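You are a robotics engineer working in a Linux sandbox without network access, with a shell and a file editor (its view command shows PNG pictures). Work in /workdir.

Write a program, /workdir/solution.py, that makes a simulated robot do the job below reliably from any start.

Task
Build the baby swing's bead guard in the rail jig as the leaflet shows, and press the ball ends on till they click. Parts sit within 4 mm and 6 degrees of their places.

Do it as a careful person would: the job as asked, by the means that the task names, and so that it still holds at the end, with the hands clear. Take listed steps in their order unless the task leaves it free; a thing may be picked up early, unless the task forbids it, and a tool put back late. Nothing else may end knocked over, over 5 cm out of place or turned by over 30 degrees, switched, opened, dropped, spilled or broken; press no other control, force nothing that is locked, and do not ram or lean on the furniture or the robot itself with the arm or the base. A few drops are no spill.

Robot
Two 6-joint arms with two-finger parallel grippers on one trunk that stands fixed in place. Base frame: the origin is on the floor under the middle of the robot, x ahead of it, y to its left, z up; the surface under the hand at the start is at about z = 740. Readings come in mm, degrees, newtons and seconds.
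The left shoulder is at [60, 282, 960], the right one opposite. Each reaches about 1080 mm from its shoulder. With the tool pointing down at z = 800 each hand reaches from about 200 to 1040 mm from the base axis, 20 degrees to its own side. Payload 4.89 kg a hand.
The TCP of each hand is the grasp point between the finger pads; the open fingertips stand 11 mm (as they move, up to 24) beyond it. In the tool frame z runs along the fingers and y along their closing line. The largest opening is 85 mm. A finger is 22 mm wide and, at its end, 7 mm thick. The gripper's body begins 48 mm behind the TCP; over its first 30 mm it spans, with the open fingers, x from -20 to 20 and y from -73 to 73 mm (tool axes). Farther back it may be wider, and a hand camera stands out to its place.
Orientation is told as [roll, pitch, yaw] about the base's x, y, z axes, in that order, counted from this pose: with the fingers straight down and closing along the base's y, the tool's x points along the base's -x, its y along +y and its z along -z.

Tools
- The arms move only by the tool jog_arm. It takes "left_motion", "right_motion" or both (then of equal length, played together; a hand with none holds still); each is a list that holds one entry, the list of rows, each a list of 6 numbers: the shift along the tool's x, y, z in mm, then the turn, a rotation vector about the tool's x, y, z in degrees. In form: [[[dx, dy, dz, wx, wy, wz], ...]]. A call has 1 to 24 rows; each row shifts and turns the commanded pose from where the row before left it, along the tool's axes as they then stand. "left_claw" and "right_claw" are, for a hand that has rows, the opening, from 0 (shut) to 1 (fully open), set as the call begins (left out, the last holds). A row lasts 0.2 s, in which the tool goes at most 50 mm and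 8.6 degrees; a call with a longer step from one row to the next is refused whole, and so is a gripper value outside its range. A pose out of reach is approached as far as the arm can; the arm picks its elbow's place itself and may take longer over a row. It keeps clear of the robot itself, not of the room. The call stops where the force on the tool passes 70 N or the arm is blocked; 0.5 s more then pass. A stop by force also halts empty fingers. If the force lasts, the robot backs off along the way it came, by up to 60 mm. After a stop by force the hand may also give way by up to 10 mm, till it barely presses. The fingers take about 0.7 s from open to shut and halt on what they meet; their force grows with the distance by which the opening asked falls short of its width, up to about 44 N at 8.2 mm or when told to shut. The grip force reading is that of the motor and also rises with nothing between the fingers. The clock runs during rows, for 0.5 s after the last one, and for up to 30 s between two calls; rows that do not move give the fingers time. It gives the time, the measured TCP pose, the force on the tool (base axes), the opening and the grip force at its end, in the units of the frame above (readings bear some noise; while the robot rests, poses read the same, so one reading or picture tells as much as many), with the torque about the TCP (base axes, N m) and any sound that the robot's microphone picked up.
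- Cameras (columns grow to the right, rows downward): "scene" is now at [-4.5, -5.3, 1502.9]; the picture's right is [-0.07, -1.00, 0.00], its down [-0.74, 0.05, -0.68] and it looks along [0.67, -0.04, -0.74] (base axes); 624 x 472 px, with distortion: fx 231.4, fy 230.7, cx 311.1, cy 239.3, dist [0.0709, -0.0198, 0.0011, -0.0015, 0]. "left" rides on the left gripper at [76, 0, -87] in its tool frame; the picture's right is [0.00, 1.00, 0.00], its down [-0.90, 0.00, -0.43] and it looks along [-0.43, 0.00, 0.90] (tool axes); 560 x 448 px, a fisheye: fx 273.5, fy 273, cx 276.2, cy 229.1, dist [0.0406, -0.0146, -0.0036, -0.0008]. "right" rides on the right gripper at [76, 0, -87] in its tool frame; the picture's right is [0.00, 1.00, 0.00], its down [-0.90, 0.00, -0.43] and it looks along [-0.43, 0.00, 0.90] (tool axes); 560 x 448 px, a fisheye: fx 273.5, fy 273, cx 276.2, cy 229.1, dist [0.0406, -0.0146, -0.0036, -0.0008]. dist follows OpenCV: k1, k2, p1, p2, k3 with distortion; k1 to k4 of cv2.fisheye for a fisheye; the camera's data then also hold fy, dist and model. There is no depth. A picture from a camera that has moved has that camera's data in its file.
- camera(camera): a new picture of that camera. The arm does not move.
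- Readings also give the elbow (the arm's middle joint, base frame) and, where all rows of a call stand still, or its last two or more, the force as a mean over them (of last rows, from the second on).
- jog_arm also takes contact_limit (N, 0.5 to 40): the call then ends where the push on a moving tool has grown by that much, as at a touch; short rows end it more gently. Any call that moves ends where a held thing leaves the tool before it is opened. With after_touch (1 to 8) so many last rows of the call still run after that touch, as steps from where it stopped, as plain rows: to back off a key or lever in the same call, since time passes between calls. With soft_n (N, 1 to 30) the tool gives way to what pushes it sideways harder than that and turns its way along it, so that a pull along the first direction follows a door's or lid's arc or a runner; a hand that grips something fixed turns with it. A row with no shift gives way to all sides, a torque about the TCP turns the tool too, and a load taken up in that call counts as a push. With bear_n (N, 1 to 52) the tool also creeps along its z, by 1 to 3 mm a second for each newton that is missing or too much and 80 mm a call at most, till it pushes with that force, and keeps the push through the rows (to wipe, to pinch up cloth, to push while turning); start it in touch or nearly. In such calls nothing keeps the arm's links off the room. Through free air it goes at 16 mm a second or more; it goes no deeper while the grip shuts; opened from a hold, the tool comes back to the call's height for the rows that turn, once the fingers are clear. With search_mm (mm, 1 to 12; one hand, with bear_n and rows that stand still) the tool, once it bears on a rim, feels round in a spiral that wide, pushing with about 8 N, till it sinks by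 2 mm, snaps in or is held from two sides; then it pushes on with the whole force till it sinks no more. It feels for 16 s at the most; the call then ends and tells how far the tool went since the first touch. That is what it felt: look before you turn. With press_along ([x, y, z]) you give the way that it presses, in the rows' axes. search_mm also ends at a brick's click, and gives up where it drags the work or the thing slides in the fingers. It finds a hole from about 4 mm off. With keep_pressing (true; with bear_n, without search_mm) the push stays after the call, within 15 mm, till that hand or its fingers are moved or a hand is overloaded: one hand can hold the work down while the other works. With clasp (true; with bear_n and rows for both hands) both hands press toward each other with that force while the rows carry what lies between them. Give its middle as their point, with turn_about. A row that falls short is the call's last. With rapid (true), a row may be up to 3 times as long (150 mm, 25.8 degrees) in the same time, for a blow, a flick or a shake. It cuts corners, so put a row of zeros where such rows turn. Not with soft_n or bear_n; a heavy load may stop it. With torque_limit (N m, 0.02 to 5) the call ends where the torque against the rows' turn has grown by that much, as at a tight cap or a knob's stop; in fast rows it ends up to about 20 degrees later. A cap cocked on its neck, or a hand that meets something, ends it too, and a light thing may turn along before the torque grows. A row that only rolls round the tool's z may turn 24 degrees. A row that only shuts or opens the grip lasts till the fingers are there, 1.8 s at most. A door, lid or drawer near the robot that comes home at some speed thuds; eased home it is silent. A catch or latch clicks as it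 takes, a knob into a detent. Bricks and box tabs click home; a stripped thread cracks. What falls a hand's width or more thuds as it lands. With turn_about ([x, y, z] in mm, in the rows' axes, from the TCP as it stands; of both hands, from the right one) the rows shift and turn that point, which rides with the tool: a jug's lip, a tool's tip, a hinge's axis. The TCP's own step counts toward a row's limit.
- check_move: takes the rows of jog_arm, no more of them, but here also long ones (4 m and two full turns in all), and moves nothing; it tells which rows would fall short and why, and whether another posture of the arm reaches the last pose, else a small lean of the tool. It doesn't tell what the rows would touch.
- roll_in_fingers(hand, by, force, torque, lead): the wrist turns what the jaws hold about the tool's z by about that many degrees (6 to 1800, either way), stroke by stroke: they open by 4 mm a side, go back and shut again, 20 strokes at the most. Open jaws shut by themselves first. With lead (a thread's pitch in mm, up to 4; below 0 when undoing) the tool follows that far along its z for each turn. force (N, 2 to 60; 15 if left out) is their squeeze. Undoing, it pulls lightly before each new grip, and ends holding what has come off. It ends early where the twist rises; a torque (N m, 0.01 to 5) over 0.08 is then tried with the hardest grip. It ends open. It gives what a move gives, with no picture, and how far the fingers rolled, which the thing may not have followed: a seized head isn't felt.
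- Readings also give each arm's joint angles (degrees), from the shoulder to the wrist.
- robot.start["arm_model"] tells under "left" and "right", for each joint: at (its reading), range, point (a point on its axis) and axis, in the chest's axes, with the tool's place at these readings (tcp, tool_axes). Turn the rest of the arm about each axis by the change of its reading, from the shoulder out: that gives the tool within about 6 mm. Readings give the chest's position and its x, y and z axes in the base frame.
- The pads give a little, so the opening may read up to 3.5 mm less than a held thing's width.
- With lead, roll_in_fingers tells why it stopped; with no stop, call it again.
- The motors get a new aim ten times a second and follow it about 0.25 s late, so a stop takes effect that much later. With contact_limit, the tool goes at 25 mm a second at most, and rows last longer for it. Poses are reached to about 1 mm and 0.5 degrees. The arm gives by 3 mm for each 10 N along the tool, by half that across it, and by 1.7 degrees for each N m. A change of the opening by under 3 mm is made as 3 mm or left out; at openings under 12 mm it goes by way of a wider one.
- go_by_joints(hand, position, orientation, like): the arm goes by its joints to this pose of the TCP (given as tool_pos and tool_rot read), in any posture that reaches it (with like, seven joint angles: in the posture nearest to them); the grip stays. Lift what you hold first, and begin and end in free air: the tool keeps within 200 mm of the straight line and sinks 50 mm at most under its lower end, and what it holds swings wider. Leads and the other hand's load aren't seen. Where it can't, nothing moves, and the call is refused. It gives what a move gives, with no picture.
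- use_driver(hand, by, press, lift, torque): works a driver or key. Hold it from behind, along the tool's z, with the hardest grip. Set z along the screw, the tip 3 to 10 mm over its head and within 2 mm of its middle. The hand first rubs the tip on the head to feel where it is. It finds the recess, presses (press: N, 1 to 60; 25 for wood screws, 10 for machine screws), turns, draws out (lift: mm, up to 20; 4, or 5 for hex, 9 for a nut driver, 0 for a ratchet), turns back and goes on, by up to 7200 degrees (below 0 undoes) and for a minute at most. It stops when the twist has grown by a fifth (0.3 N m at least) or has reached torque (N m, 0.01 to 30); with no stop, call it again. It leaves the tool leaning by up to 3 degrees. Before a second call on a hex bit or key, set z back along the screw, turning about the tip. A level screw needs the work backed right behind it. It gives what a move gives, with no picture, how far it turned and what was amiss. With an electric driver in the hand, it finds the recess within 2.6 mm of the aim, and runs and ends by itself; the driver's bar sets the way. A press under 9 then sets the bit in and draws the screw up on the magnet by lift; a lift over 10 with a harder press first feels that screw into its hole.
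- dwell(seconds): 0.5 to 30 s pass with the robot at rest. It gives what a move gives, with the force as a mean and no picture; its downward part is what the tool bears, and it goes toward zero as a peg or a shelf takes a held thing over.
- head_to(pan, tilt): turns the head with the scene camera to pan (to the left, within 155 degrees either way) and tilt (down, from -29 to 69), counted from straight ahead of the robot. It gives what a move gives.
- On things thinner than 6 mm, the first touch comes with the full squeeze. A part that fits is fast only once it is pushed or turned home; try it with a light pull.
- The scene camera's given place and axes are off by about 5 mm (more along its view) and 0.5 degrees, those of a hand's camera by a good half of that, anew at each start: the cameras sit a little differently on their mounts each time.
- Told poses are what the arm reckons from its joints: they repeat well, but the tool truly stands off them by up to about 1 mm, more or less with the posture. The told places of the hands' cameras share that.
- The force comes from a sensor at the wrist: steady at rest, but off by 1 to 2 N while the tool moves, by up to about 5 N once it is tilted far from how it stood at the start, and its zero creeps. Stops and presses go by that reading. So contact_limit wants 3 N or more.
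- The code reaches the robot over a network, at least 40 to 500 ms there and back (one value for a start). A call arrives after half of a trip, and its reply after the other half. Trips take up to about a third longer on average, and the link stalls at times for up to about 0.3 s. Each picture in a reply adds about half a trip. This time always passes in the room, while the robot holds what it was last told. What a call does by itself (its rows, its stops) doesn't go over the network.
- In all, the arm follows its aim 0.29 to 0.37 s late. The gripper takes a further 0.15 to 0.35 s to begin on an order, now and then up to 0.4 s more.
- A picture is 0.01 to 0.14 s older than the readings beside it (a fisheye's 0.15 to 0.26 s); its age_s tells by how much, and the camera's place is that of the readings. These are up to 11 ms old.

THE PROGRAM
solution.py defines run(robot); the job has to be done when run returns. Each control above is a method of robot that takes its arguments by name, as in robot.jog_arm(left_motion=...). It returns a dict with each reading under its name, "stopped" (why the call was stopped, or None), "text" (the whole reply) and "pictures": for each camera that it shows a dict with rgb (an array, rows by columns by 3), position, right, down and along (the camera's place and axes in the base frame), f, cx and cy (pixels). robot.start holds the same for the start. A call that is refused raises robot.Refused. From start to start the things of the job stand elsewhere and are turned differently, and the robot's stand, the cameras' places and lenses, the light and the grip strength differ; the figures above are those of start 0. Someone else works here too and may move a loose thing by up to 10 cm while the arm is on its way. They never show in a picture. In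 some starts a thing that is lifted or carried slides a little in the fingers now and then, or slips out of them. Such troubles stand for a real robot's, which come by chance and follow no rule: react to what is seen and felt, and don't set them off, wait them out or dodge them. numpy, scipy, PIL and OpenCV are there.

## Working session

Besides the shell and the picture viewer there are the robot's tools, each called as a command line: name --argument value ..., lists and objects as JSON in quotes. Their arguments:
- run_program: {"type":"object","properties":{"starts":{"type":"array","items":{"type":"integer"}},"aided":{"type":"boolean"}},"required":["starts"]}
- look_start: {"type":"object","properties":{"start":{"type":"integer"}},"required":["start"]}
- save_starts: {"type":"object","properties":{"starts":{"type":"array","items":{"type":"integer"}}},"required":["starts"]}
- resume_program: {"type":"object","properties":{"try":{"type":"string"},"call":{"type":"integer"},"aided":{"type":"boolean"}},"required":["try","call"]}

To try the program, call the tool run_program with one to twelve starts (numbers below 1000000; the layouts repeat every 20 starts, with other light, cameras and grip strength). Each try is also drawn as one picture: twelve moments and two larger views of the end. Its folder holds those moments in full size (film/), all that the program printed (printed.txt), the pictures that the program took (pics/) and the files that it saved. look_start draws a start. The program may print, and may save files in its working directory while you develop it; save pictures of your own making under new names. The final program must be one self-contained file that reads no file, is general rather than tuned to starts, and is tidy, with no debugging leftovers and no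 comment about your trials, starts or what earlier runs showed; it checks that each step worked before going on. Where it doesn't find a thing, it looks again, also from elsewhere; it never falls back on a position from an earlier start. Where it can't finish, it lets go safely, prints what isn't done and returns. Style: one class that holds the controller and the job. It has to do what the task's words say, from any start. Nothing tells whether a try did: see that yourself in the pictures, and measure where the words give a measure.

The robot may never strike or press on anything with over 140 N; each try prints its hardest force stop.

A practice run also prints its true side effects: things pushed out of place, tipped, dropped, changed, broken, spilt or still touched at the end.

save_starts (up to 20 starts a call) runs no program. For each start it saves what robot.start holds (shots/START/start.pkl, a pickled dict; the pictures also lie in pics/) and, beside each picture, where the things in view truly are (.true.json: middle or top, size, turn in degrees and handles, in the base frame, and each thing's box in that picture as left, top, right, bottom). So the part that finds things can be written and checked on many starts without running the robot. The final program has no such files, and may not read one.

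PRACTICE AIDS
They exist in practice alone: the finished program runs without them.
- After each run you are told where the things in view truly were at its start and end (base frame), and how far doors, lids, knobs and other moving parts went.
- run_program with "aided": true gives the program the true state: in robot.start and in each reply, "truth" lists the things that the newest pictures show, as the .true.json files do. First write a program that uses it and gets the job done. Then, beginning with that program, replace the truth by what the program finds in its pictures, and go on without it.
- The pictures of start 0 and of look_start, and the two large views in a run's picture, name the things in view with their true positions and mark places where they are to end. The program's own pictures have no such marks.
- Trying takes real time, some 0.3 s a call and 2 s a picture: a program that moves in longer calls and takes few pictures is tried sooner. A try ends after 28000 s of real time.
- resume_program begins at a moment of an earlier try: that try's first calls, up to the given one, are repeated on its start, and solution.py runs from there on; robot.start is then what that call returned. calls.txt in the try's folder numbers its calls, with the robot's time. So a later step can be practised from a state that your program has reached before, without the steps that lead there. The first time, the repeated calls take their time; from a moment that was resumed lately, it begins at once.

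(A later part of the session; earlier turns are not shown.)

```bash
cd /workdir; cat dev/p1.py
```

```text
"""Builds the baby swing's bead guard in the rail jig, guided by the hand cameras and by touch."""
import math
from contextlib import suppress
from functools import lru_cache, partial
from itertools import product
from types import SimpleNamespace

import cv2
import numpy as np
from scipy.optimize import least_squares
from scipy.spatial.transform import Rotation

# ---------------------------------------------------------------- geometry (mm, degrees)

TABLE = 740.0
UP = np.array([0.0, 0.0, 1.0])
TOOL_AT_REST = np.diag([-1.0, 1.0, -1.0])


def vec(*values):
    return np.array(values, float)


def turn(rotvec):
    return cv2.Rodrigues(np.radians(np.asarray(rotvec, float)))[0]


def about_z(angle):
    return turn([0, 0, angle])


def tool_axes(rpy):
    return turn([0, 0, rpy[2]]) @ turn([0, rpy[1], 0]) @ turn([rpy[0], 0, 0]) @ TOOL_AT_REST


def heading(direction):
    return float(np.degrees(np.arctan2(direction[1], direction[0])))


def wrap(angle, period=360.0):
    return (angle + period / 2) % period - period / 2


def unit(v):
    return v / (np.linalg.norm(v, axis=-1, keepdims=True) + 1e-12)


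def at_height(point, z):
    return vec(point[0], point[1], z)


def apart(a, b):
    """The level distance between two points."""
    return float(np.hypot(a[0] - b[0], a[1] - b[1]))


def revolve(profile, sides=40):
    angles = np.arange(sides) * 2 * np.pi / sides
    return np.array([[r * np.cos(a), r * np.sin(a), z] for r, z in profile for a in angles])


def barrel(r_mid, r_end, height):
    return revolve([(r_mid - (r_mid - r_end) * s * s, s * height / 2) for s in np.linspace(-1, 1, 9)])


def dome(radius, lowest, step, sides):
    return revolve([(radius * np.cos(a), radius * np.sin(a)) for a in np.radians(range(lowest, 91, step))], sides)


def box(xs, ys, zs):
    return np.array([[x, y, z] for x in xs for y in ys for z in zs], float)


def rounded_box(size, radius):
    corners, ball = box(*[(radius - s / 2, s / 2 - radius) for s in size]), dome(radius, -90, 30, 12)
    return np.unique(np.round([c + p for c in corners for p in ball if (c * p).min() > -1e-6], 4), axis=0)


def finger_reach(gap):
    """How far the fingertips stand beyond the TCP at this opening."""
    return 11.0 + 57.0 * (np.sqrt(1 - ((gap / 2 - 5) / 57.0) ** 2) - 0.753)


# ---------------------------------------------------------------- the parts

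def kind(colour, width, middle, period, solids, holes=()):
    """colour: hue and usual strength; middle: its height over the table; period: of its symmetry (0: round)."""
    return SimpleNamespace(hue=colour[0], strength=colour[1], width=width, middle=middle, period=period,
                           solids=solids, holes=holes)


def rail(colour, height):
    return kind(colour, 30, height / 2, 180, [rounded_box((259.4, 29.7, height - 0.2), 1.5)],
                [revolve([(5.5, height / 2)], 20) + vec(along, 0, 0) for along in HOLES])


def jig_pockets():
    blocks = []
    for end in (-1, 1):
        blocks.append(box((end * 131.2, end * 142.8), (-27.8, 27.8), (-7, 6.4)))
        blocks += [box((end * 101.2, end * 131.2), (s * 16.2, s * 27.8), (-7, 6.4)) for s in (-1, 1)]
    return blocks


HOLES = (80, 0, -80)   # along a rail, from the left
PALE, DARK = (71, 0.2), (51, 0.3)
DISC, BARREL = barrel(19.4, 18, 15.8), barrel(14.4, 11, 26)
SHAFT, PEG = revolve([(5, -73.5), (5, 62.5)], 20), revolve([(3.5, 62.5), (3.5, 73.5)], 20)
KINDS = {
    "green disc": kind((139, 0.25), 39, 8, 0, [DISC]),
    "yellow disc": kind((82, 0.5), 39, 8, 0, [DISC]),
    "blue barrel": kind((-119, 0.35), 29, 13, 0, [BARREL]),
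    "plain barrel": kind(PALE, 29, 13, 0, [BARREL]),
    "red cube": kind((38, 0.6), 26, 13, 90, [rounded_box((25.7, 25.7, 25.7), 3)]),
    "ball": kind(DARK, 28, 10.5, 0, [dome(13.9, -50, 7, 40)]),
    "dark rail": rail(DARK, 26),
    "pale rail": rail(PALE, 20),
    "spindle": kind(PALE, 10, 81.5, 0, [SHAFT, PEG]),
    "jig": kind(PALE, 56, 19, 180, jig_pockets()),
    "plate": kind(PALE, 74, 19, 180, [box((-156, 156), (-38, 38), (-19, -7))]),
    "leaflet": kind(PALE, 420, 0, 360, [np.vstack([box((0, 300), (-212, 212), [0]), box([150], (-212, 212), [260])])]),
    "wall": kind(PALE, 0, 0, 360, [box((0, 100), (-900, 900), (0, 900))]),
    "stand": kind(PALE, 50, 14, 180, [box((-67.4, 67.4), (-25, 25), (-14, 13.5))]),
}

LAYERS = (("green disc", "blue barrel", "green disc"),
          ("plain barrel", "yellow disc", "plain barrel"),
          ("red cube", "plain barrel", "red cube"),
          ("blue barrel", "red cube", "blue barrel"))
BEADS = sorted({name for layer in LAYERS for name in layer})
SMALL = (*BEADS, "ball")
LOWEST_ON_SPINDLE = TABLE + 121   # of the TCP, where the spindle's peg nearly meets the palm


class Thing:
    def __init__(self, name, centre, axes=np.eye(3)):
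        self.name, self.centre, self.axes = name, np.array(centre, float), axes


def carried(item, old, new):
    """Where a thing comes to be if it moves along with another."""
    change = new.axes @ old.axes.T
    return Thing(item.name, new.centre + change @ (item.centre - old.centre), change @ item.axes)


def placed(item, solids=None):
    return [solid @ item.axes.T + item.centre for solid in (KINDS[item.name].solids if solids is None else solids)]


def yaw_of(item):
    return heading(item.axes[:, 0])


# ---------------------------------------------------------------- pictures

OPPONENTS = np.float32([[1, -1, 0], [0.5, 0.5, -1], [1 / 3, 1 / 3, 1 / 3]]).T


def project(view, points):
    """Pixels of points in a hand camera's fisheye picture."""
    x, y, z = np.moveaxis((np.asarray(points, float) - view.origin) @ view.axes, -1, 0)
    k, r = view.dist, np.hypot(x, y) + 1e-9
    t = np.arctan2(r, z)
    t2 = np.minimum(t * t, 1.7)
    s = t * (1 + t2 * (k[0] + t2 * (k[1] + t2 * (k[2] + t2 * k[3])))) / r
    return np.stack([x * s, y * s], -1) * view.focal + view.middle


def sample(image, uv, mode=cv2.INTER_LINEAR):
    grid = np.asarray(uv, np.float32)
    grid = grid if grid.ndim == 3 else grid.reshape(1, -1, 2)
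    out = cv2.remap(image, grid[..., 0], grid[..., 1], mode)
    return out if np.ndim(uv) == 3 else out[0]


def in_sight(view, uv):
    return sample(view.open, uv, cv2.INTER_NEAREST) > 0


def make_view(picture, gap, tcp, tool, white=None):
    """A picture made ready for measuring. white is the table's colour in this camera, if it is known already."""
    view = SimpleNamespace(dist=picture["dist"], focal=vec(picture["f"], picture["fy"]),
                           middle=vec(picture["cx"], picture["cy"]), tcp=tcp, tool=tool)
    view.told = (np.array(picture["position"], float), np.stack([picture[k] for k in ("right", "down", "along")], 1))
    view.origin, view.axes = view.told
    rgb = np.asarray(picture["rgb"], np.float32)
    view.open = clear_of_gripper(view, rgb.shape[:2], gap)
    view.trust = view.open * np.float32(np.where(rgb[..., 1] < 245, 1, 0.3))
    view.colour = rgb @ OPPONENTS
    logs = np.log(cv2.GaussianBlur(rgb, (0, 0), 0.7) + 10)
    view.white = table_colour(view, logs) if white is None else white
    logs -= view.white
    red, green, blue = np.moveaxis(logs, -1, 0)
    clipped = np.clip((rgb[..., 0] - 225) / 20, 0, 1)
    logs[..., 0] += clipped * np.maximum(green + 0.33 * (green - blue) - red, 0)   # the red that bright wood loses
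    view.chroma = logs @ OPPONENTS[:, :2]
    return view


def table_colour(view, logs):
    uv = project(view, box(range(350, 750, 10), range(-300, 300, 10), [TABLE]))
    colours = sample(logs, uv[in_sight(view, uv)])
    colours = colours[colours.max(1) <= np.percentile(colours.max(1), 60)]
    return np.median(colours - colours.mean(1, keepdims=True), 0)


def clear_of_gripper(view, shape, gap):
    """A mask of the pixels that show the room, not the gripper or the lens's rim."""
    rows, cols = np.indices(shape)
    mask = np.zeros(shape, np.uint8)
    mask[3:385, 3:-3] = 1
    mask[np.hypot(cols - view.middle[0], rows - view.middle[1]) > 283] = 0
    tip = finger_reach(gap)
    for side in (-1, 1):
        pad = box((-12, 12.5), (side * (gap / 2 - 1), side * (gap / 2 + 12)), (tip - 60, tip + 2.5))
        links = box((-20, 20), (side * (gap / 2 + 2), side * 90), (tip - 60, tip - 36))
        for solid in (pad, links):
            uv = project(view, view.tcp + solid @ view.tool.T)
            cv2.fillConvexPoly(mask, cv2.convexHull(np.round(uv).astype(np.int32)), 0)
    return mask


def correct(view, mount):
    """Apply a camera's mounting error (shift in mm, turn in degrees, in its own axes)."""
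    origin, axes = view.told
    view.origin, view.axes = origin + axes @ mount[:3], axes @ turn(mount[3:])
    return view


def tint(chroma, name):
    """How well colours match a kind of part, from 0 to 1."""
    part = KINDS[name]
    along, across = np.moveaxis(chroma @ np.float32(about_z(part.hue)[:2, :2]), -1, 0)
    return np.clip(along / part.strength, 0, 1) * np.exp(-(across / (0.045 + 0.13 * np.abs(along))) ** 2)


def outline(view, solids, spacing=2.5):
    """Points along the outline of a union of convex solids, their pixels and the outward normals there."""
    ahead = unit(np.vstack(solids).mean(0) - view.origin)
    across = unit(np.cross(ahead, [0.3, 0.1, 0.2]))
    plane = np.stack([across, np.cross(ahead, across)], 1) * view.focal[0]
    flats = [(s - view.origin) @ plane / np.maximum((s - view.origin) @ ahead, 5)[:, None] for s in solids]
    hulls = [cv2.convexHull(f.astype(np.float32), returnPoints=False).ravel() for f in flats]
    points, tangents = [], []
    for i, (solid, flat, hull) in enumerate(zip(solids, flats, hulls)):
        start, end = hull, np.roll(hull, -1)
        lengths = np.linalg.norm(flat[end] - flat[start], axis=1)
        run = np.r_[0, np.cumsum(lengths)]
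        count = min(int(run[-1] / spacing) + 8, 400)
        along = (np.arange(count) + 0.5) * run[-1] / count
        edge = np.searchsorted(run, along) - 1
        share = ((along - run[edge]) / lengths[edge])[:, None]
        a, b = start[edge], end[edge]
        spot, keep = flat[a] + share * (flat[b] - flat[a]), np.ones(count, bool)
        for j, (other, ring) in enumerate(zip(flats, hulls)):
            if j != i:
                side = unit(np.roll(other[ring], -1, 0) - other[ring])
                offset = spot[:, None] - other[ring]
                keep &= (offset[..., 0] * side[:, 1] - offset[..., 1] * side[:, 0]).max(1) > 1.5
        points.append((solid[a] + share * (solid[b] - solid[a]))[keep])
        tangents.append(unit(solid[b] - solid[a])[keep])
    points, tangents = np.vstack(points), np.vstack(tangents)
    uv = project(view, points)
    step = unit(project(view, points + 0.1 * tangents) - uv)
    return points, uv, np.stack([step[:, 1], -step[:, 0]], 1)


def contours(view, item):
    """A thing's outline and the rims of its holes, with the normals pointing off the material."""
    rims = [outline(view, [rim]) for rim in placed(item, KINDS[item.name].holes)]
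    return [np.vstack(column) for column in zip(outline(view, placed(item)), *[(p, uv, -n) for p, uv, n in rims])]


def find_edges(view, uv, normals, hue, reach):
    """Along each normal, the offset at which the thing's colour ends, and how sharply it does."""
    t = np.arange(-reach - 0.75, reach + 0.76, 0.25)
    line = uv[:, None] + t[None, :, None] * normals[:, None]
    sideways = 0.7 * normals[:, None, ::-1] * [-1, 1]
    profile = sum(sample(view.colour, line + s * sideways, cv2.INTER_CUBIC) for s in (-1, 0, 1)) / 3
    fall, t = profile[:, :-6] - profile[:, 6:], t[3:-3]
    fading = fall[..., :2] @ about_z(hue)[:2, 0]
    score = np.maximum(fading, -0.6 * fading) + 0.2 * np.abs(fall[..., 2])
    rows = np.arange(len(uv))
    best = np.clip((score * (1 - 0.3 * (t / reach) ** 2)).argmax(1), 1, len(t) - 2)
    a, b, c = score[rows, best - 1], score[rows, best], score[rows, best + 1]
    return t[best] + 0.25 * np.clip(0.5 * (a - c) / np.minimum(a - 2 * b + c, -1e-6), -1, 1), b


def fit(views, guess, slack, frame=np.eye(3), reaches=(6, 4, 2.5, 2, 2), pivot=None, riders=()):
    """Move a thing till its outline lies on the pictures' edges.

    slack: how far it may be off along and about the axes of frame (0 holds it).
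    riders: further pairs of a view and a thing that moves along with this one.
    In the result, seen is the share of the outline in sight, support the share of that which met
    an edge, and match how well the colour inside the outline suits the thing."""
    item = Thing(guess.name, guess.centre, guess.axes)
    slack, total = np.array(slack, float), np.zeros(6)
    arm = np.zeros(3) if pivot is None else (pivot - guess.centre) @ guess.axes
    for reach in reaches:
        rows, offsets, strengths, colours, count = [], [], [], [], 0
        hinge = item.centre + item.axes @ arm
        for view, part in [(view, guess) for view in views] + list(riders):
            points, uv, normals = contours(view, carried(part, guess, item))
            count += len(uv)
            keep = in_sight(view, uv)
            if keep.sum() < 4:
                continue
            points, uv, normals = points[keep], uv[keep], normals[keep]
            offset, strength = find_edges(view, uv, normals, KINDS[part.name].hue, reach)
            pull = np.stack([((project(view, points + 0.1 * e) - uv) * normals).sum(1) * 10 for e in np.eye(3)], 1)
            rows.append(np.c_[pull @ frame, np.radians(np.cross(points - hinge, pull) @ frame)] * slack)
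            offsets.append(offset)
            strengths.append(strength)
            inside = uv - normals * 3 * np.linalg.norm(pull, axis=1, keepdims=True)
            colours.append(tint(sample(view.chroma, inside), part.name))
        if not rows:
            item.support = item.seen = item.match = 0.0
            return item
        rows, offsets, strengths = np.vstack(rows), np.concatenate(offsets), np.concatenate(strengths)
        step, sharp = np.zeros(6), np.clip(strengths / 8, 0.01, 1) ** 2
        for _ in range(8):
            weight = sharp / (1 + ((offsets - rows @ step) / (reach / 5)) ** 2)
            normal = rows.T @ (rows * weight[:, None]) + np.eye(6)
            step = np.linalg.solve(normal, rows.T @ (weight * offsets) - total)
        total += step
        move = step * slack
        item.axes = turn(frame @ move[3:]) @ item.axes
        item.centre = hinge + frame @ move[:3] - item.axes @ arm
        item.support = float(np.mean((np.abs(offsets - rows @ step) < 0.8) & (strengths > 3.5)))
        item.seen = len(offsets) / count
        item.match = float(np.mean(np.concatenate(colours)))
    return item


# ---------------------------------------------------------------- finding things on the table

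CELL = 3.0


def template(name, yaw):
    """A top view of a kind of part that rewards its colour inside its outline and punishes it just outside."""
    solids = [s[:, :2] / CELL for s in placed(Thing(name, (0, 0, 0), about_z(yaw)))]
    half = int(np.abs(np.vstack(solids)).max()) + 7
    inside = np.zeros((2 * half + 1, 2 * half + 1), np.uint8)
< truncated lines 345-354 >
... np.arange(-span, span, CELL)
    grid = np.dstack([*np.meshgrid(middle[0] + steps, middle[1] + steps), np.full((len(steps),) * 2, TABLE + part.middle)])
    total, weights = 0.0, 1e-3
    for view in views:
        uv = project(view, grid)
        weight = sample(view.trust, uv) * unit(view.origin - grid)[..., 2] ** 6
        total, weights = total + weight * tint(sample(view.chroma, uv), name), weights + weight
    yaws = np.arange(0, part.period or 1, 15 if part.period == 90 else 4)
    scores = np.array([cv2.filter2D(np.float32(total / weights), -1, template(name, yaw)) for yaw in yaws])
    best = scores.max(0)
    peaks = np.argwhere((best == cv2.dilate(best, np.ones((13, 13)))) & (best > 0.12))
    peaks = sorted(map(tuple, peaks), key=lambda peak: -best[peak])[:count]
    return [(Thing(name, grid[peak], about_z(yaws[scores[:, peak[0], peak[1]].argmax()])), best[peak]) for peak in peaks]


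def best_views(views, item, count=2):
    def merit(view):
        return in_sight(view, outline(view, placed(item), 10)[1]).mean() ** 2 * unit(view.origin - item.centre)[2]
    return sorted(views, key=merit, reverse=True)[:count]


def level_slack(name, shift):
    return [shift, shift, 0, 0, 0, {0: 0, 90: 15, 180: 3}[KINDS[name].period]]


def find(views, name, middle, span, count):
    """Parts of one kind that stand on the table, the surest first."""
    found = []
    for guess, score in scan(views, name, middle, span, count + 4):
        fits = [fit([view], guess, level_slack(name, 5)) for view in best_views(views, guess)]
        item = max(fits, key=lambda f: f.support * f.seen)
        item.quality = item.support ** 2 * item.seen * np.sqrt(score * item.match)
        found.append(item)
    return sorted(found, key=lambda item: -item.quality)


def find_leaflet(views, jig):
    """The leaflet leans behind the jig: it is where the paper is brighter than the table along its lower rim."""
    slope, square = vec(0.5, 0, 0.866), wrap(yaw_of(jig) - 90, 180)
    foot = box([0], range(-195, 200, 30), [0])
    sides = [(s * slope + vec(0, 210 * side, 0), vec(0, 7 * side, 0)) for s in range(20, 150, 20) for side in (-1, 1)]
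    inner = np.vstack([foot + 8 * slope, [point - out for point, out in sides]])
    outer = np.vstack([foot - vec(7, 0, 0), [point + out for point, out in sides]])
    places = at_height(jig.centre, TABLE) + box(range(100, 260, 5), range(-120, 121, 5), [0]) @ about_z(square).T
    turns = [about_z(square + angle) for angle in range(-6, 7, 3)]
    scores = np.zeros((len(turns), len(places)))
    for view, (index, axes) in product(views, enumerate(turns)):
        a, b = (project(view, places[:, None] + rim @ axes.T) for rim in (inner, outer))
        contrast = np.log((sample(view.colour, a)[..., 2] + 10) / (sample(view.colour, b)[..., 2] + 10))
        scores[index] += (np.clip(contrast, -0.3, 0.3) * in_sight(view, a) * in_sight(view, b)).sum(1)
    index, place = np.unravel_index(scores.argmax(), scores.shape)
    return Thing("leaflet", places[place], turns[index])


def find_hole(view, ball):
    """The way in which a tumbled ball's hole points: it is a dark spot in a lighter ring. None if there is none."""
    centre, ways = at_height(ball.centre, TABLE + 14), dome(1, 0, 6, 60)
    ways = ways[ways @ unit(view.origin - centre) > 0.35]
    across = unit(np.cross(ways, [0.3, 0.1, -0.2]))
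    rings = revolve([(1, 0)], 12)[:, :2] @ np.stack([across, np.cross(ways, across)], 1)
    spot, rim = (project(view, centre + 10.5 * ways[:, None] + radius * rings) for radius in (2.2, 6.2))
    dark, light = (np.log(sample(view.colour, uv)[..., 2] + 5) for uv in (spot, rim))
    depth = (np.percentile(light, 15, axis=1) - dark.mean(1)) * in_sight(view, rim).all(1)
    return ways[depth.argmax()] if depth.max() > 0.25 else None


def without(view, things):
    """A copy of a view with the pixels that show these things left out."""
    view, free = SimpleNamespace(**vars(view)), np.ones_like(view.open)
    for item in things:
        uv = outline(view, [np.vstack(placed(item))])[1]
        cv2.fillPoly(free, [np.int32(np.round(uv))], 0)
    free = cv2.erode(free, np.ones((5, 5)))
    view.open, view.trust = view.open * free, view.trust * free
    return view


def calibrate(views, beads, mount):
    """The mounting error of a camera that makes its views of some beads agree with each other."""
    beads = [Thing(bead.name, bead.centre, bead.axes) for bead in beads]
    for reaches in ((12, 8, 4, 2.5, 2), (4, 2.5, 2)):
        sightings = []
        for view, (index, bead) in product(views, enumerate(beads)):
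            if np.linalg.norm(bead.centre - correct(view, mount).origin) < 420:
                found = fit([view], bead, level_slack(bead.name, 8), reaches=reaches)
                if found.support > 0.8 and found.seen > 0.97:
                    sightings.append((view, index, project(view, found.centre)))
        if len(sightings) < 8:
            return None

        def misfit(x):
            shifts = x[6:].reshape(-1, 2) @ np.eye(2, 3)
            errors = [project(correct(view, x[:6]), beads[i].centre + shifts[i]) - uv for view, i, uv in sightings]
            return np.concatenate([*errors, 0.15 * x[:6] / [3, 3, 3, 0.3, 0.3, 0.3], 0.01 * x[6:]])
        x = least_squares(misfit, np.r_[mount, np.zeros(2 * len(beads))], loss="soft_l1", f_scale=0.3).x
        mount = x[:6]
        for bead, shift in zip(beads, x[6:].reshape(-1, 2)):
            bead.centre[:2] += shift
    return mount


# ---------------------------------------------------------------- reach and room
# A pose is the TCP's x, y, z, roll, pitch and yaw.

SIDE = {"left": 1, "right": -1}
SHOULDER = {hand: vec(60, 420 * side, 960) for hand, side in SIDE.items()}
LEANS = (0, 12, -12, 24, -24, 32)
JOINT = dome(44, -90, 30, 8)
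HIGH = 1050   # of the TCP, clear of everything on the table


def tool_pose(point, yaw=0.0, lean=0.0):
    return vec(*point, 0, -lean, yaw)


def raised(pose, by):
    return pose + vec(0, 0, by, 0, 0, 0)


def at_level(pose, z):
    return raised(pose, z - pose[2])


def wrist(hand, pose):
    """The wrist's middle as seen from the shoulder, the ways of its two links and the arm's azimuth."""
    side, (ax, ay, az) = SIDE[hand], tool_axes(pose[3:])[:, 2]
    x, y, z = pose[:3] - vec(242 * ax, 242 * ay, 242 * az) - SHOULDER[hand]
    azimuth = math.atan2(y, x) + side * math.asin(min(133 / math.hypot(x, y), 1))
    nx, ny = -math.sin(azimuth), math.cos(azimuth)
    back = vec(az * ny, -az * nx, ay * nx - ax * ny)
    return vec(x, y, z), back / math.hypot(*back), vec(side * nx, side * ny, 0), math.degrees(azimuth)


def stretch(hand, pose):
    """How far the forearm's end is from the shoulder at this pose; infinite where the arm can't take it."""
    middle, back, out, azimuth = wrist(hand, pose)
    length = math.hypot(*middle + 100 * back + 133 * out)
    return length if 175 < length < 806 and abs(pose[5] - azimuth) < 163 else np.inf


def block(xs, ys, zs):
    """Points all over the faces of a box."""
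    points = box(*[np.linspace(a, b, int((b - a) / 9) + 2) for a, b in (xs, ys, zs)])
    return np.unique(points[((points == points.min(0)) | (points == points.max(0))).any(1)], axis=0)


@lru_cache
def gripper_points(gap):
    """Points all over the gripper and its camera, in the tool's axes."""
    tip, half = finger_reach(gap), gap / 2
    finger = np.vstack([block((-11, 11), (half, half + 7), (-15, tip)), block((-8, 8), (half, half + 13), (-15, tip - 8)),
                        block((-20, 20), (10, half + 14), (-60, -14)), block((-10, 10), (half, half + 33), (-45, -18)),
                        block((-13, 13), (20, 52 + half / 2), (-62, -45)), block((-13, 13), (20, 70), (-88, -62))])
    body = revolve([(45, z) for z in (-290, -245, -200, -160, -120, -90, -56)] + [(30, -56), (15, -56)])
    return np.vstack([finger, finger * [1, -1, 1], body, block((-20, 20), (-30, 30), (-48, -48)),
                      block((45, 98), (-26, 26), (-110, -68))])


def off_leaflet(leaflet, points):
    """The least level distance from points to the leaflet, which stands like a tent."""
    x, y, z = ((points - leaflet.centre) @ leaflet.axes).T
    depth = 150 - 0.577 * (z - 3)
    return np.hypot(np.maximum(np.abs(x - 150) - depth, 0), np.maximum(np.abs(y) - 212, 0))[depth > 0].min(initial=255)


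def off_wall(wall, points):
    """The least distance from points to the wall; those as high as the window sill have less room."""
    return ((wall.centre - points) @ wall.axes[:, 0] - 40 * (points[:, 2] > TABLE + 375)).min()


def room(things):
    """A function that tells the least level distance from points to any of these things that is as high."""
    rules = {"leaflet": off_leaflet, "wall": off_wall}
    solids = [solid for item in things if item.name not in rules for solid in placed(item)]
    tops = [np.round(solid[:, 2].max()) for solid in solids]
    levels, corner = np.unique(tops), vec(100, -650)
    free, maps = np.ones((650, 550), np.uint8), [np.full((650, 550), 255, np.uint8)]
    for level in levels[::-1]:
        for solid in (solid for solid, top in zip(solids, tops) if top == level):
            cv2.fillConvexPoly(free, cv2.convexHull(np.int32(np.round((solid[:, :2] - corner) * 8))), 0, shift=4)
        maps.insert(0, cv2.convertScaleAbs(cv2.distanceTransform(free, cv2.DIST_L2, 3), alpha=2))
    maps = np.array(maps)

    def distance(points):
        cols, rows = np.clip(np.round((points[:, :2] - corner) / 2), 0, (549, 649)).astype(int).T
        least = float(maps[np.searchsorted(levels, points[:, 2] - 3), rows, cols].min())
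        return min([least] + [rules[item.name](item, points) for item in things if item.name in rules])
    return distance


def in_pose(points, pose):
    return pose[:3] + points @ tool_axes(pose[3:]).T


def arm_points(hand, pose, tool):
    """Points all over the wrist, and those of the tool, at a pose."""
    middle, back, out, _ = wrist(hand, pose)
    joints = SHOULDER[hand] + middle + np.array([(60, 0), (130, 0), (100, 60), (100, 120), (100, 165)]) @ [back, out]
    return np.vstack([in_pose(tool, pose), (joints[:, None] + JOINT).reshape(-1, 3)])


def top_of(item):
    return np.vstack(placed(item))[:, 2].max()


def bottom_of(item):
    return np.vstack(placed(item))[:, 2].min()


def yaws_for(name, base):
    period = KINDS[name].period
    return [yaw for yaw in (base + period * np.arange(-6, 7) if period else np.arange(-165, 166, 15)) if abs(yaw) < 172]


def grasp_pose(item, yaw, lean, shift):
    """The fingertips stand just over the table; a cube and a spindle are taken higher up, to go lower on the jig."""
    tips = bottom_of(item) + {"red cube": 12, "spindle": 96, "pale rail": 6, "dark rail": 6}.get(item.name, 3)
    angle = np.radians(lean)
    z = tips + finger_reach(KINDS[item.name].width) * np.cos(angle) + 11 * abs(np.sin(angle))
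    point = item.centre + shift * item.axes[:, 0] - 12 * tool_axes([0, -lean, yaw])[:, 2]
    return tool_pose(at_height(point, z), yaw, lean)


def comfort(hand, pose, high, distance, gap):
    """The cost of going down to a pose from a height: it grows with a stretched arm and with little room."""
    length = max(stretch(hand, pose), stretch(hand, at_level(pose, high)))
    if length == np.inf:
        return np.inf
    points = arm_points(hand, pose, gripper_points(gap))
    free = min(distance(points), distance(points + (high - pose[2]) * UP))
    return max(length - 770, 0) / 8 + max(14 - free, 0) ** 2 / 3 + abs(pose[5]) / 45 if free >= 2 else np.inf


def plan_way(hand, start, goal, tool, distance, hub):
    """The poses along the shortest way that is in reach and has room. Its legs are level or upright."""
    @lru_cache(None)
    def trouble(a, b):
        a, b = sorted((vec(*a), vec(*b)), key=lambda pose: pose[2])
        if a[2] < b[2]:
            poses, margin = [at_level(a, z) for z in np.arange(a[2], b[2], 12)], 0
        else:
            poses, margin = raised(np.linspace(a, b, int(np.abs(b - a).max() / 12) + 2), -8), 25
        free = np.array([distance(arm_points(hand, pose, tool)) for pose in poses])
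        return (np.maximum(margin - free, 0) ** 2 + 2000 * (free < 1)).sum() + 300 * sum(
            stretch(hand, pose) == np.inf for pose in poses)

    def length(way):
        return np.abs(np.diff(way, axis=0)).max(1).sum() + 0.01 * way[1][2] + 30 * len(way)

    levels = [z for z in {start[2], goal[2], 860, 935, 960, 1000, HIGH} if z >= min(goal[2], 860)]
    back = vec(-130, 0, 0, 0, 0, 0)
    ways = [[start, at_level(start, z), at_level(goal, z), goal] for z in levels]
    ways += [[start, at_level(start, a), at_level(via, a), at_level(via, b), at_level(goal, b), goal]
             for via, a, b in product((hub, start + back, goal + back), levels, levels)]
    least = np.inf
    for way in sorted(ways, key=length):
        if length(way) < least:
            cost = length(way) + sum(trouble(tuple(a), tuple(b)) for a, b in zip(way, way[1:]) if (a != b).any())
            if cost < least:
                least, best = cost, way
    plan_way.cost = least - length(best)  #DBG
    return best[1:]


def plan_move(item, goal, around_item, around_goal, failed):
    """The easiest way to take a thing up and to set it upright at its goal, unlike the plans that failed on it."""
    best, long = SimpleNamespace(cost=np.inf), "rail" in item.name
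    failed = [plan for plan in failed if apart(plan.item.centre, item.centre) < 8]
    high = 940 if item.name == "spindle" else 960
    for hand, lean, shift, play in product(SIDE, LEANS, (0, -20, 20, -40, 40) if long else (0,), (14, 8)):
        gap = KINDS[item.name].width + play
        base = abs(lean) / 2 + (3 if lean < 0 else 0) + abs(shift) / 5 + (14 - play)
        base += sum(10 + 10 * ((hand, lean, shift) == (plan.hand, plan.lean, plan.shift)) for plan in failed)
        if base >= best.cost:
            continue
        grasps = [grasp_pose(item, yaw, lean, shift) for yaw in yaws_for(item.name, yaw_of(item))]
        costs = [base + comfort(hand, grasp, high, around_item, gap)
                 + sum(15 for plan in failed if abs(wrap(grasp[5] - plan.yaw, 180)) < 40) for grasp in grasps]
        for index in np.argsort(costs)[:2 if long else 1]:
            grasp = grasps[index]
            for yaw in yaws_for(item.name, yaw_of(goal)) if costs[index] < best.cost else ():
                point = goal.centre + about_z(yaw - grasp[5]) @ (grasp[:3] - item.centre)
                if item.name in BEADS and bottom_of(goal) > TABLE + 5:
                    point[2] = max(point[2], LOWEST_ON_SPINDLE)
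                cost = costs[index] + comfort(hand, tool_pose(point, yaw, lean), high, around_goal, gap)
                if cost < best.cost:
                    best = SimpleNamespace(cost=cost, hand=hand, item=item, gap=gap, yaw=grasp[5], lean=lean,
                                           shift=shift, last_yaw=yaw)
    return best
```

```bash
cd /workdir; sed -n 1,330p dev/p2.py
```

```text
# ---------------------------------------------------------------- the robot

STILL = [0.0] * 6
SEATED = TABLE + 25   # the middle of the dark rail in the jig
ROLL_PER_MM = 2.3   # degrees, of a pinched ball that is dragged
BENCH_BEHIND_JIG = 370   # the jig is screwed to the bench, and the bench stands against the wall


class Setback(Exception):
    """A step went wrong in a way that a fresh look may mend."""


def assembly():
    """The leaflet's steps: each part, its place along the jig and the height of its middle."""
    steps = [("dark rail", 0, SEATED)] + [("spindle", along, TABLE + 90.5) for along in HOLES]
    tops = dict.fromkeys(HOLES, SEATED + 13)
    for layer in LAYERS:
        for name, along in zip(layer, HOLES):
            steps.append((name, along, tops[along] + KINDS[name].middle))
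            tops[along] += 2 * KINDS[name].middle
    return steps + [("pale rail", 0, tops[0] + 10)] + [("ball", along, TABLE + 163.5) for along in HOLES]


def along_y(item):
    """The same thing, with its long axis pointing to the robot's left."""
    return Thing(item.name, item.centre, about_z(90 + wrap(yaw_of(item) - 90, 180)))


def hull_points(item):
    solid = np.vstack(KINDS[item.name].solids)
    return placed(item, [block(*zip(solid.min(0), solid.max(0)))])[0]


class BeadGuard:
    def __init__(self, robot):
        self.robot, self.reading = robot, robot.start
        self.hand, self.held, self.last_plan, self.clicked = "left", None, None, False
        self.mount, self.white = {hand: np.zeros(6) for hand in SIDE}, dict.fromkeys(SIDE)
        self.jig = self.work = self.leaflet = None
        self.fixtures, self.loose, self.built, self.failed = [], [], [], []
        self.todo, self.surveys = assembly(), 0

    def log(self, *a):  #DBG
        self.lines = getattr(self, "lines", []) + ["%.0f " % self.reading["t"] + " ".join(str((np.round(x, 1) + 0.0).tolist()).replace(" ", "") if isinstance(x, (float, np.ndarray)) else str(x) for x in a)]  #DBG
        open("log.txt", "w").write("\n".join(self.lines) + "\n")  #DBG

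    def dump(self, name, **kw):  #DBG
        import pickle  #DBG
        self.count = getattr(self, "count", 0) + 1  #DBG
        t = lambda o: o and dict(vars(o))  #DBG
        pickle.dump(dict(kw, hand=self.hand, st={k: v for k, v in self.reading.items() if k != "pictures"}, mount=self.mount[self.hand], white=self.white[self.hand], held=t(self.held), built=list(map(t, self.built)), loose=list(map(t, self.loose)), fixtures=list(map(t, self.fixtures)), jig=t(self.jig)), open("%s%03d.pkl" % (name, self.count), "wb"))  #DBG

    # ---- readings

    def read(self, name):
        return self.reading[f"{self.hand}_{name}"]

    def pose(self):
        return vec(*self.read("tool_pos"), *self.read("tool_rot"))

    def things(self):
        return self.fixtures + self.loose + self.built

    def look(self):
        picture, pose = self.robot.camera(camera=self.hand), self.pose()
        self.dump("v", pic=picture["pictures"][self.hand], truth=picture.get("truth"))  #DBG
        self.log("  view", self.count)  #DBG
        view = make_view(picture["pictures"][self.hand], self.read("finger_gap"), pose[:3], tool_axes(pose[3:]),
                         self.white[self.hand])
        self.white[self.hand] = view.white
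        return correct(view, self.mount[self.hand])

    # ---- motion

    def jog(self, rows, gap=None, **options):
        """Play rows with the hand in use; returns why they were stopped, if they were."""
        if gap is not None:
            options[f"{self.hand}_claw"] = float(np.clip(gap / 85, 0, 1))
        before = self.read("finger_gap")
        self.reading = self.robot.jog_arm(**{f"{self.hand}_motion": [rows]}, **options)
        self.clicked |= "snap" in str(self.reading.get("heard"))
        if self.reading.get("heard") or self.reading["stopped"]: self.log("  heard", self.reading.get("heard"), str(self.reading["stopped"])[:90], self.pose(), self.read("ft_force"), self.read("finger_gap"))  #DBG
        if self.held and not self.clicked and self.read("finger_gap") < before - 1.5:
            name = self.held.name
            if self.read("finger_gap") < 0.5 * KINDS[name].width:
                self.held = None
            raise Setback(f"the {name} slipped {'in' if self.held else 'out of'} the fingers")
        return self.reading["stopped"]

    def line(self, goal, step, rest=0, gap=None, **options):
        start = self.pose()
        change = goal - start
        count = int(np.ceil(max(np.linalg.norm(change[:3]) / step, np.linalg.norm(change[3:]) / 7.5, 1)))
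        axes = [tool_axes(start[3:] + change[3:] * i / count) for i in range(count + 1)]
        rows = [[*map(float, a.T @ change[:3] / count), *map(float, Rotation.from_matrix(a.T @ b).as_rotvec(degrees=True))]
                for a, b in zip(axes, axes[1:])] + [STILL] * rest
        for first in range(0, len(rows), 24):
            stopped = self.jog(rows[first:first + 24], gap, **options)
            if stopped:
                return stopped

    def move(self, goal, gap=None, rest=0):
        """Go straight to a pose through free air."""
        stopped = self.line(goal, 35 if self.held else 45, rest, gap)
        if stopped or np.linalg.norm(self.pose()[:3] - goal[:3]) > 20:
            raise Setback(f"the {self.hand} hand did not get to its place ({stopped or 'out of reach'})")

    def settle(self, goal):
        """Go to a pose as exactly as the arm can."""
        for _ in range(4):
            self.move(goal, rest=2)
            error = np.abs(self.pose() - goal)
            if error[:2].max() < 0.65 and error[3:].max() < 0.45:
                break

    def lower(self, z, force=6):
        """Go down gently; tells whether something was touched on the way."""
        return bool(self.line(at_level(self.pose(), z), 5, contact_limit=force))

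    def rise(self, z):
        if z > self.pose()[2] + 2:
            self.move(at_level(self.pose(), z))

    def press(self, force, rows=6, **options):
        down = -tool_axes(self.pose()[3:])[2]
        self.jog([STILL] * rows, bear_n=force, press_along=list(map(float, down)), **options)

    def press_down(self, force):
        """Push with a force, then come up till the tool no longer pushes."""
        unloaded = self.read("ft_force")[2]
        self.press(force)
        self.log("  pressed", force, self.pose(), self.read("ft_force"), self.clicked)  #DBG
        for _ in range(8):
            push = self.read("ft_force")[2] - unloaded
            if push < 2.5:
                break
            self.line(raised(self.pose(), push / 1.8), 45, rest=2)

    def grip(self, gap):
        self.jog([STILL] * 2, gap)

    def travel(self, goal, gap=None):
        """Go to a pose, keeping clear of everything known."""
        tool = gripper_points(round(max(gap or 0, self.read("finger_gap"))))
        if self.held:
            tool = np.vstack([tool, hull_points(self.held)])
        hub = (self.pose() + goal) / 2
        hub[0] = min(hub[0], self.jig.centre[0] - 150)
        way = plan_way(self.hand, self.pose(), goal, tool, room(self.things()), hub)
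        self.log("  travel", len(way), "z", way[0][2], way[-2][2], "cost", float(plan_way.cost), goal)  #DBG
        for pose in way[:-1]:
            if min(np.abs(pose - self.pose()).max(), np.abs(pose - goal).max()) > 2:
                self.move(pose, gap)
        self.move(goal, gap, rest=2)

    def park(self):
        goal = tool_pose((500, 480 * SIDE[self.hand], HIGH))
        if self.jig:
            self.travel(goal)
        else:
            self.rise(HIGH)
            self.move(goal)

    def hands(self):
        return sorted(SIDE, key=lambda hand: hand != self.hand)

    def use(self, hand):
        if hand != self.hand:
            self.park()
            self.hand = hand

    def view_from(self, point, yaw=0.0, leans=(0, 12, 24)):
        """A picture from as near to a point as reach and room allow."""
        poses = [tool_pose(point + vec(back, 0, 0), yaw, lean) for back in range(0, -301, -50) for lean in leans]
        distance = room(self.things())
        self.travel(next((pose for pose in poses if stretch(self.hand, pose) < 800
                          and distance(arm_points(self.hand, pose, gripper_points(85))) > 10), raised(poses[-1], 50)))
        return self.look()

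    def look_down_on(self, item):
        return self.view_from(at_height(item.centre + vec(76, 0, 0), 860), 0, (0, 12))

    # ---- finding things

    def find_jig(self):
        self.use("right")
        self.rise(HIGH)
        views = []
        for x, y in ((560, -20), (700, -150), (450, 80), (450, -300)):
            self.move(tool_pose((x, y, HIGH)), 85, rest=2)
            views.append(self.look())
            found = find(views, "jig", (650, 0), 400, 1)
            if found and found[0].quality > 0.22:
                self.leaflet = find_leaflet(views, found[0])
                return self.set_jig(found[0])
        raise Setback("the jig was not found")

    def set_jig(self, jig):
        self.work = self.jig = along_y(jig)
        ahead = about_z(yaw_of(self.jig) - 90)
        wall = Thing("wall", at_height(jig.centre + BENCH_BEHIND_JIG * ahead[:, 0], TABLE), ahead)
        self.fixtures = [self.jig, Thing("plate", self.jig.centre, self.jig.axes), self.leaflet, wall]

    def overview(self):
        """Pictures of the whole table by each hand, from other places each time."""
        shift = 45 * about_z(130 * self.surveys)[:, 0] * (self.surveys > 0)
        self.surveys += 1
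        views = {}
        for hand in self.hands():
            self.use(hand)
            views[hand] = [self.view_from(at_height(self.jig.centre + shift + vec(x, y * SIDE[hand], 0), HIGH))
                           for x, y in ((-170, 110), (40, 110), (120, 340), (-130, 330))]
        return views

    def take_stock(self, views):
        """List the parts that are still needed and lie loose on the table."""
        if not self.built:
            jig = fit(best_views(views, self.jig, 4), self.jig, level_slack("jig", 5), reaches=(10, 6, 4, 2.5, 2))
            self.leaflet = find_leaflet(views, self.jig)
            self.set_jig(jig if jig.support > 0.4 else self.jig)
            self.log("  jig", jig.centre, "sup %.2f" % jig.support)  #DBG
        views = [without(view, [self.leaflet, self.goal(self.todo[0])] + self.built) for view in views]
        self.loose, needed = [], ["stand"] + [name for name, _, _ in self.todo]
        for name in ("stand", "dark rail", "pale rail", *SMALL):
            count = needed.count(name)
            for item in find(views, name, self.jig.centre, 540, count) if count else ():
                if count and item.quality > 0.15 and room(self.things())(at_height(item.centre, TABLE)[None]) > 6:
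                    self.loose.append(item)
                    count -= 1
                    self.log("  found", name, item.centre, yaw_of(item), "q %.2f" % item.quality)  #DBG
        for stand in [item for item in self.loose if item.name == "stand" and "spindle" in needed]:
            places = [at_height(stand.centre + along * stand.axes[:, 0], TABLE + 81.5) for along in (-45, 0, 45)]
            spindles = [Thing("spindle", place) for place in places]
            for item in spindles:
                item.quality = fit(views, item, level_slack("spindle", 3)).support ** 2
            self.log("  spindles", [round(f.quality, 2) for f in spindles])  #DBG
            self.loose += sorted(spindles, key=lambda item: -item.quality)[:needed.count("spindle")]

    def survey(self):
        self.take_stock(sum(self.overview().values(), []))

    def calibrate_cameras(self):
        """Survey the table, then look at a free bead from all sides to learn how each camera sits on its hand."""
        views = self.overview()
        self.take_stock(sum(views.values(), []))
        beads, distance = [item for item in self.loose if item.name in BEADS], room(self.things())
        stations = [vec(0, 0, 85, 0, 0, yaw) for yaw in (0, 90, -90)]
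        stations += [vec(x, y, z, 0, 0, 0) for x, y, z in ((50, 80, 130), (50, -80, 130), (-50, 0, 170))]
        for hand in self.hands():
            self.use(hand)
            tours = [[tool_pose(bead.centre) + station for station in stations] for bead in beads]
            tours.sort(key=lambda tour: sum(min(comfort(hand, pose, 950, distance, 85), 500) for pose in tour)
                       + apart(tour[0], self.jig.centre + vec(-50, 120 * SIDE[hand], 0)) / 50)
            for tour in tours[:3]:
                close = []
                for pose in tour:
                    if comfort(hand, pose, 950, distance, 85) < 30:
                        self.travel(pose, 85)
                        close.append(self.look())
                mount = calibrate(views[hand] + close, beads, self.mount[hand])
                if mount is not None:
                    self.mount[hand] = mount
                    break
        self.take_stock([correct(view, self.mount[hand]) for hand in SIDE for view in views[hand]])

    def unhidden(self, view, item):
        """A view without what stands before a thing."""
        level = min(top_of(item), bottom_of(item) + 25)
        others = [other for other in self.built if other is not item and top_of(other) > level + 1]
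        return without(view, others + ([self.in_hand()] if self.held else []))

    def measure(self, views, item, slack, least):
        """Where a thing is, close to where it is thought to be; None if the pictures don't show it there."""
        found = fit([self.unhidden(view, item) for view in views], item, level_slack(item.name, slack),
                    reaches=(10, 6, 4, 2.5, 2, 2) if slack > 2 else (4, 2.5, 2, 2))
        self.log("  measure", item.name, found.centre, "d", (found.centre - item.centre)[:2], yaw_of(found), "sup %.2f seen %.2f match %.2f" % (found.support, found.seen, found.match))  #DBG
        return found if found.support > least and found.seen > 0.1 and found.match > max(0.16 / found.support, 0.25) else None

    def sight(self, view):
        """Measure where the work stands, with the hand that is about to add to it."""
        parts = [item for item in self.built if item.name not in BEADS] + [item for item in self.built if item.name in BEADS][-3:]
        riders = [(self.unhidden(view, item), item) for item in parts or [self.jig]]
        found = fit([], self.jig, [2, 2, 0, 0, 0, 0.5], reaches=(5, 3, 2, 2), riders=riders)
        self.log("  sight", found.centre, yaw_of(found), "sup %.2f seen %.2f" % (found.support, found.seen))  #DBG
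        if found.support > 0.35:
            self.work = found
        return found.support > 0.35

    def in_place(self, step, least=0.55, from_here=True):
        """A step's part as it is seen at its place in the work, or None. In doubt, it is looked at from the front."""
        part = self.goal(step)
        front = at_height(part.centre, max(part.centre[2] + 106, 950))
        looks = [partial(self.view_from, front + vec(-75, aside, 0), 0, (35,)) for aside in (40, -50)]
        for look in [self.look] * from_here + looks:
            found = self.measure([look()], part, 2, least)
            if found and apart(found.centre, part.centre) < 4.5:
                return found

    # ---- taking parts

    def in_hand(self):
        pose = self.pose()
        return Thing(self.held.name, in_pose(self.held.centre, pose), tool_axes(pose[3:]) @ self.held.axes)

    def hold(self, item):
        pose = self.pose()
        axes = tool_axes(pose[3:])
        self.held = Thing(item.name, (item.centre - pose[:3]) @ axes, axes.T @ item.axes)

    def check_hold(self, view, slack):
        """Measure how the part sits between the fingers; tells whether it is anywhere near where it was."""
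        found = fit([view], self.in_hand(), slack, view.tool, (8, 5, 3, 2, 2), pivot=view.tcp + 12 * view.tool[:, 2])
        before = self.held  #DBG
        if found.support > 0.5:
            self.hold(found)
        self.log("  hold", self.held.centre, "d", self.held.centre - before.centre, Rotation.from_matrix(self.held.axes @ before.axes.T).as_rotvec(degrees=True), "sup %.2f seen %.2f gap %.1f" % (found.support, found.seen, self.read("finger_gap")))  #DBG
        return found.support * found.match > 0.17

    def plan(self, goal, items, later=()):
        """The easiest move that brings one of these parts to the goal."""
        things = self.things() + list(later)
        beside = [other for other in things if top_of(other) > bottom_of(goal) + 2 and apart(other.centre, goal.centre) > 20]
        plans = [plan_move(item, goal, room([other for other in things if other is not item]), room(beside), self.failed)
                 for item in items]
        return min(plans, key=lambda plan: plan.cost, default=SimpleNamespace(cost=np.inf))

    def pick(self, plan):
        item, width, self.last_plan = plan.item, KINDS[plan.item.name].width, plan
```

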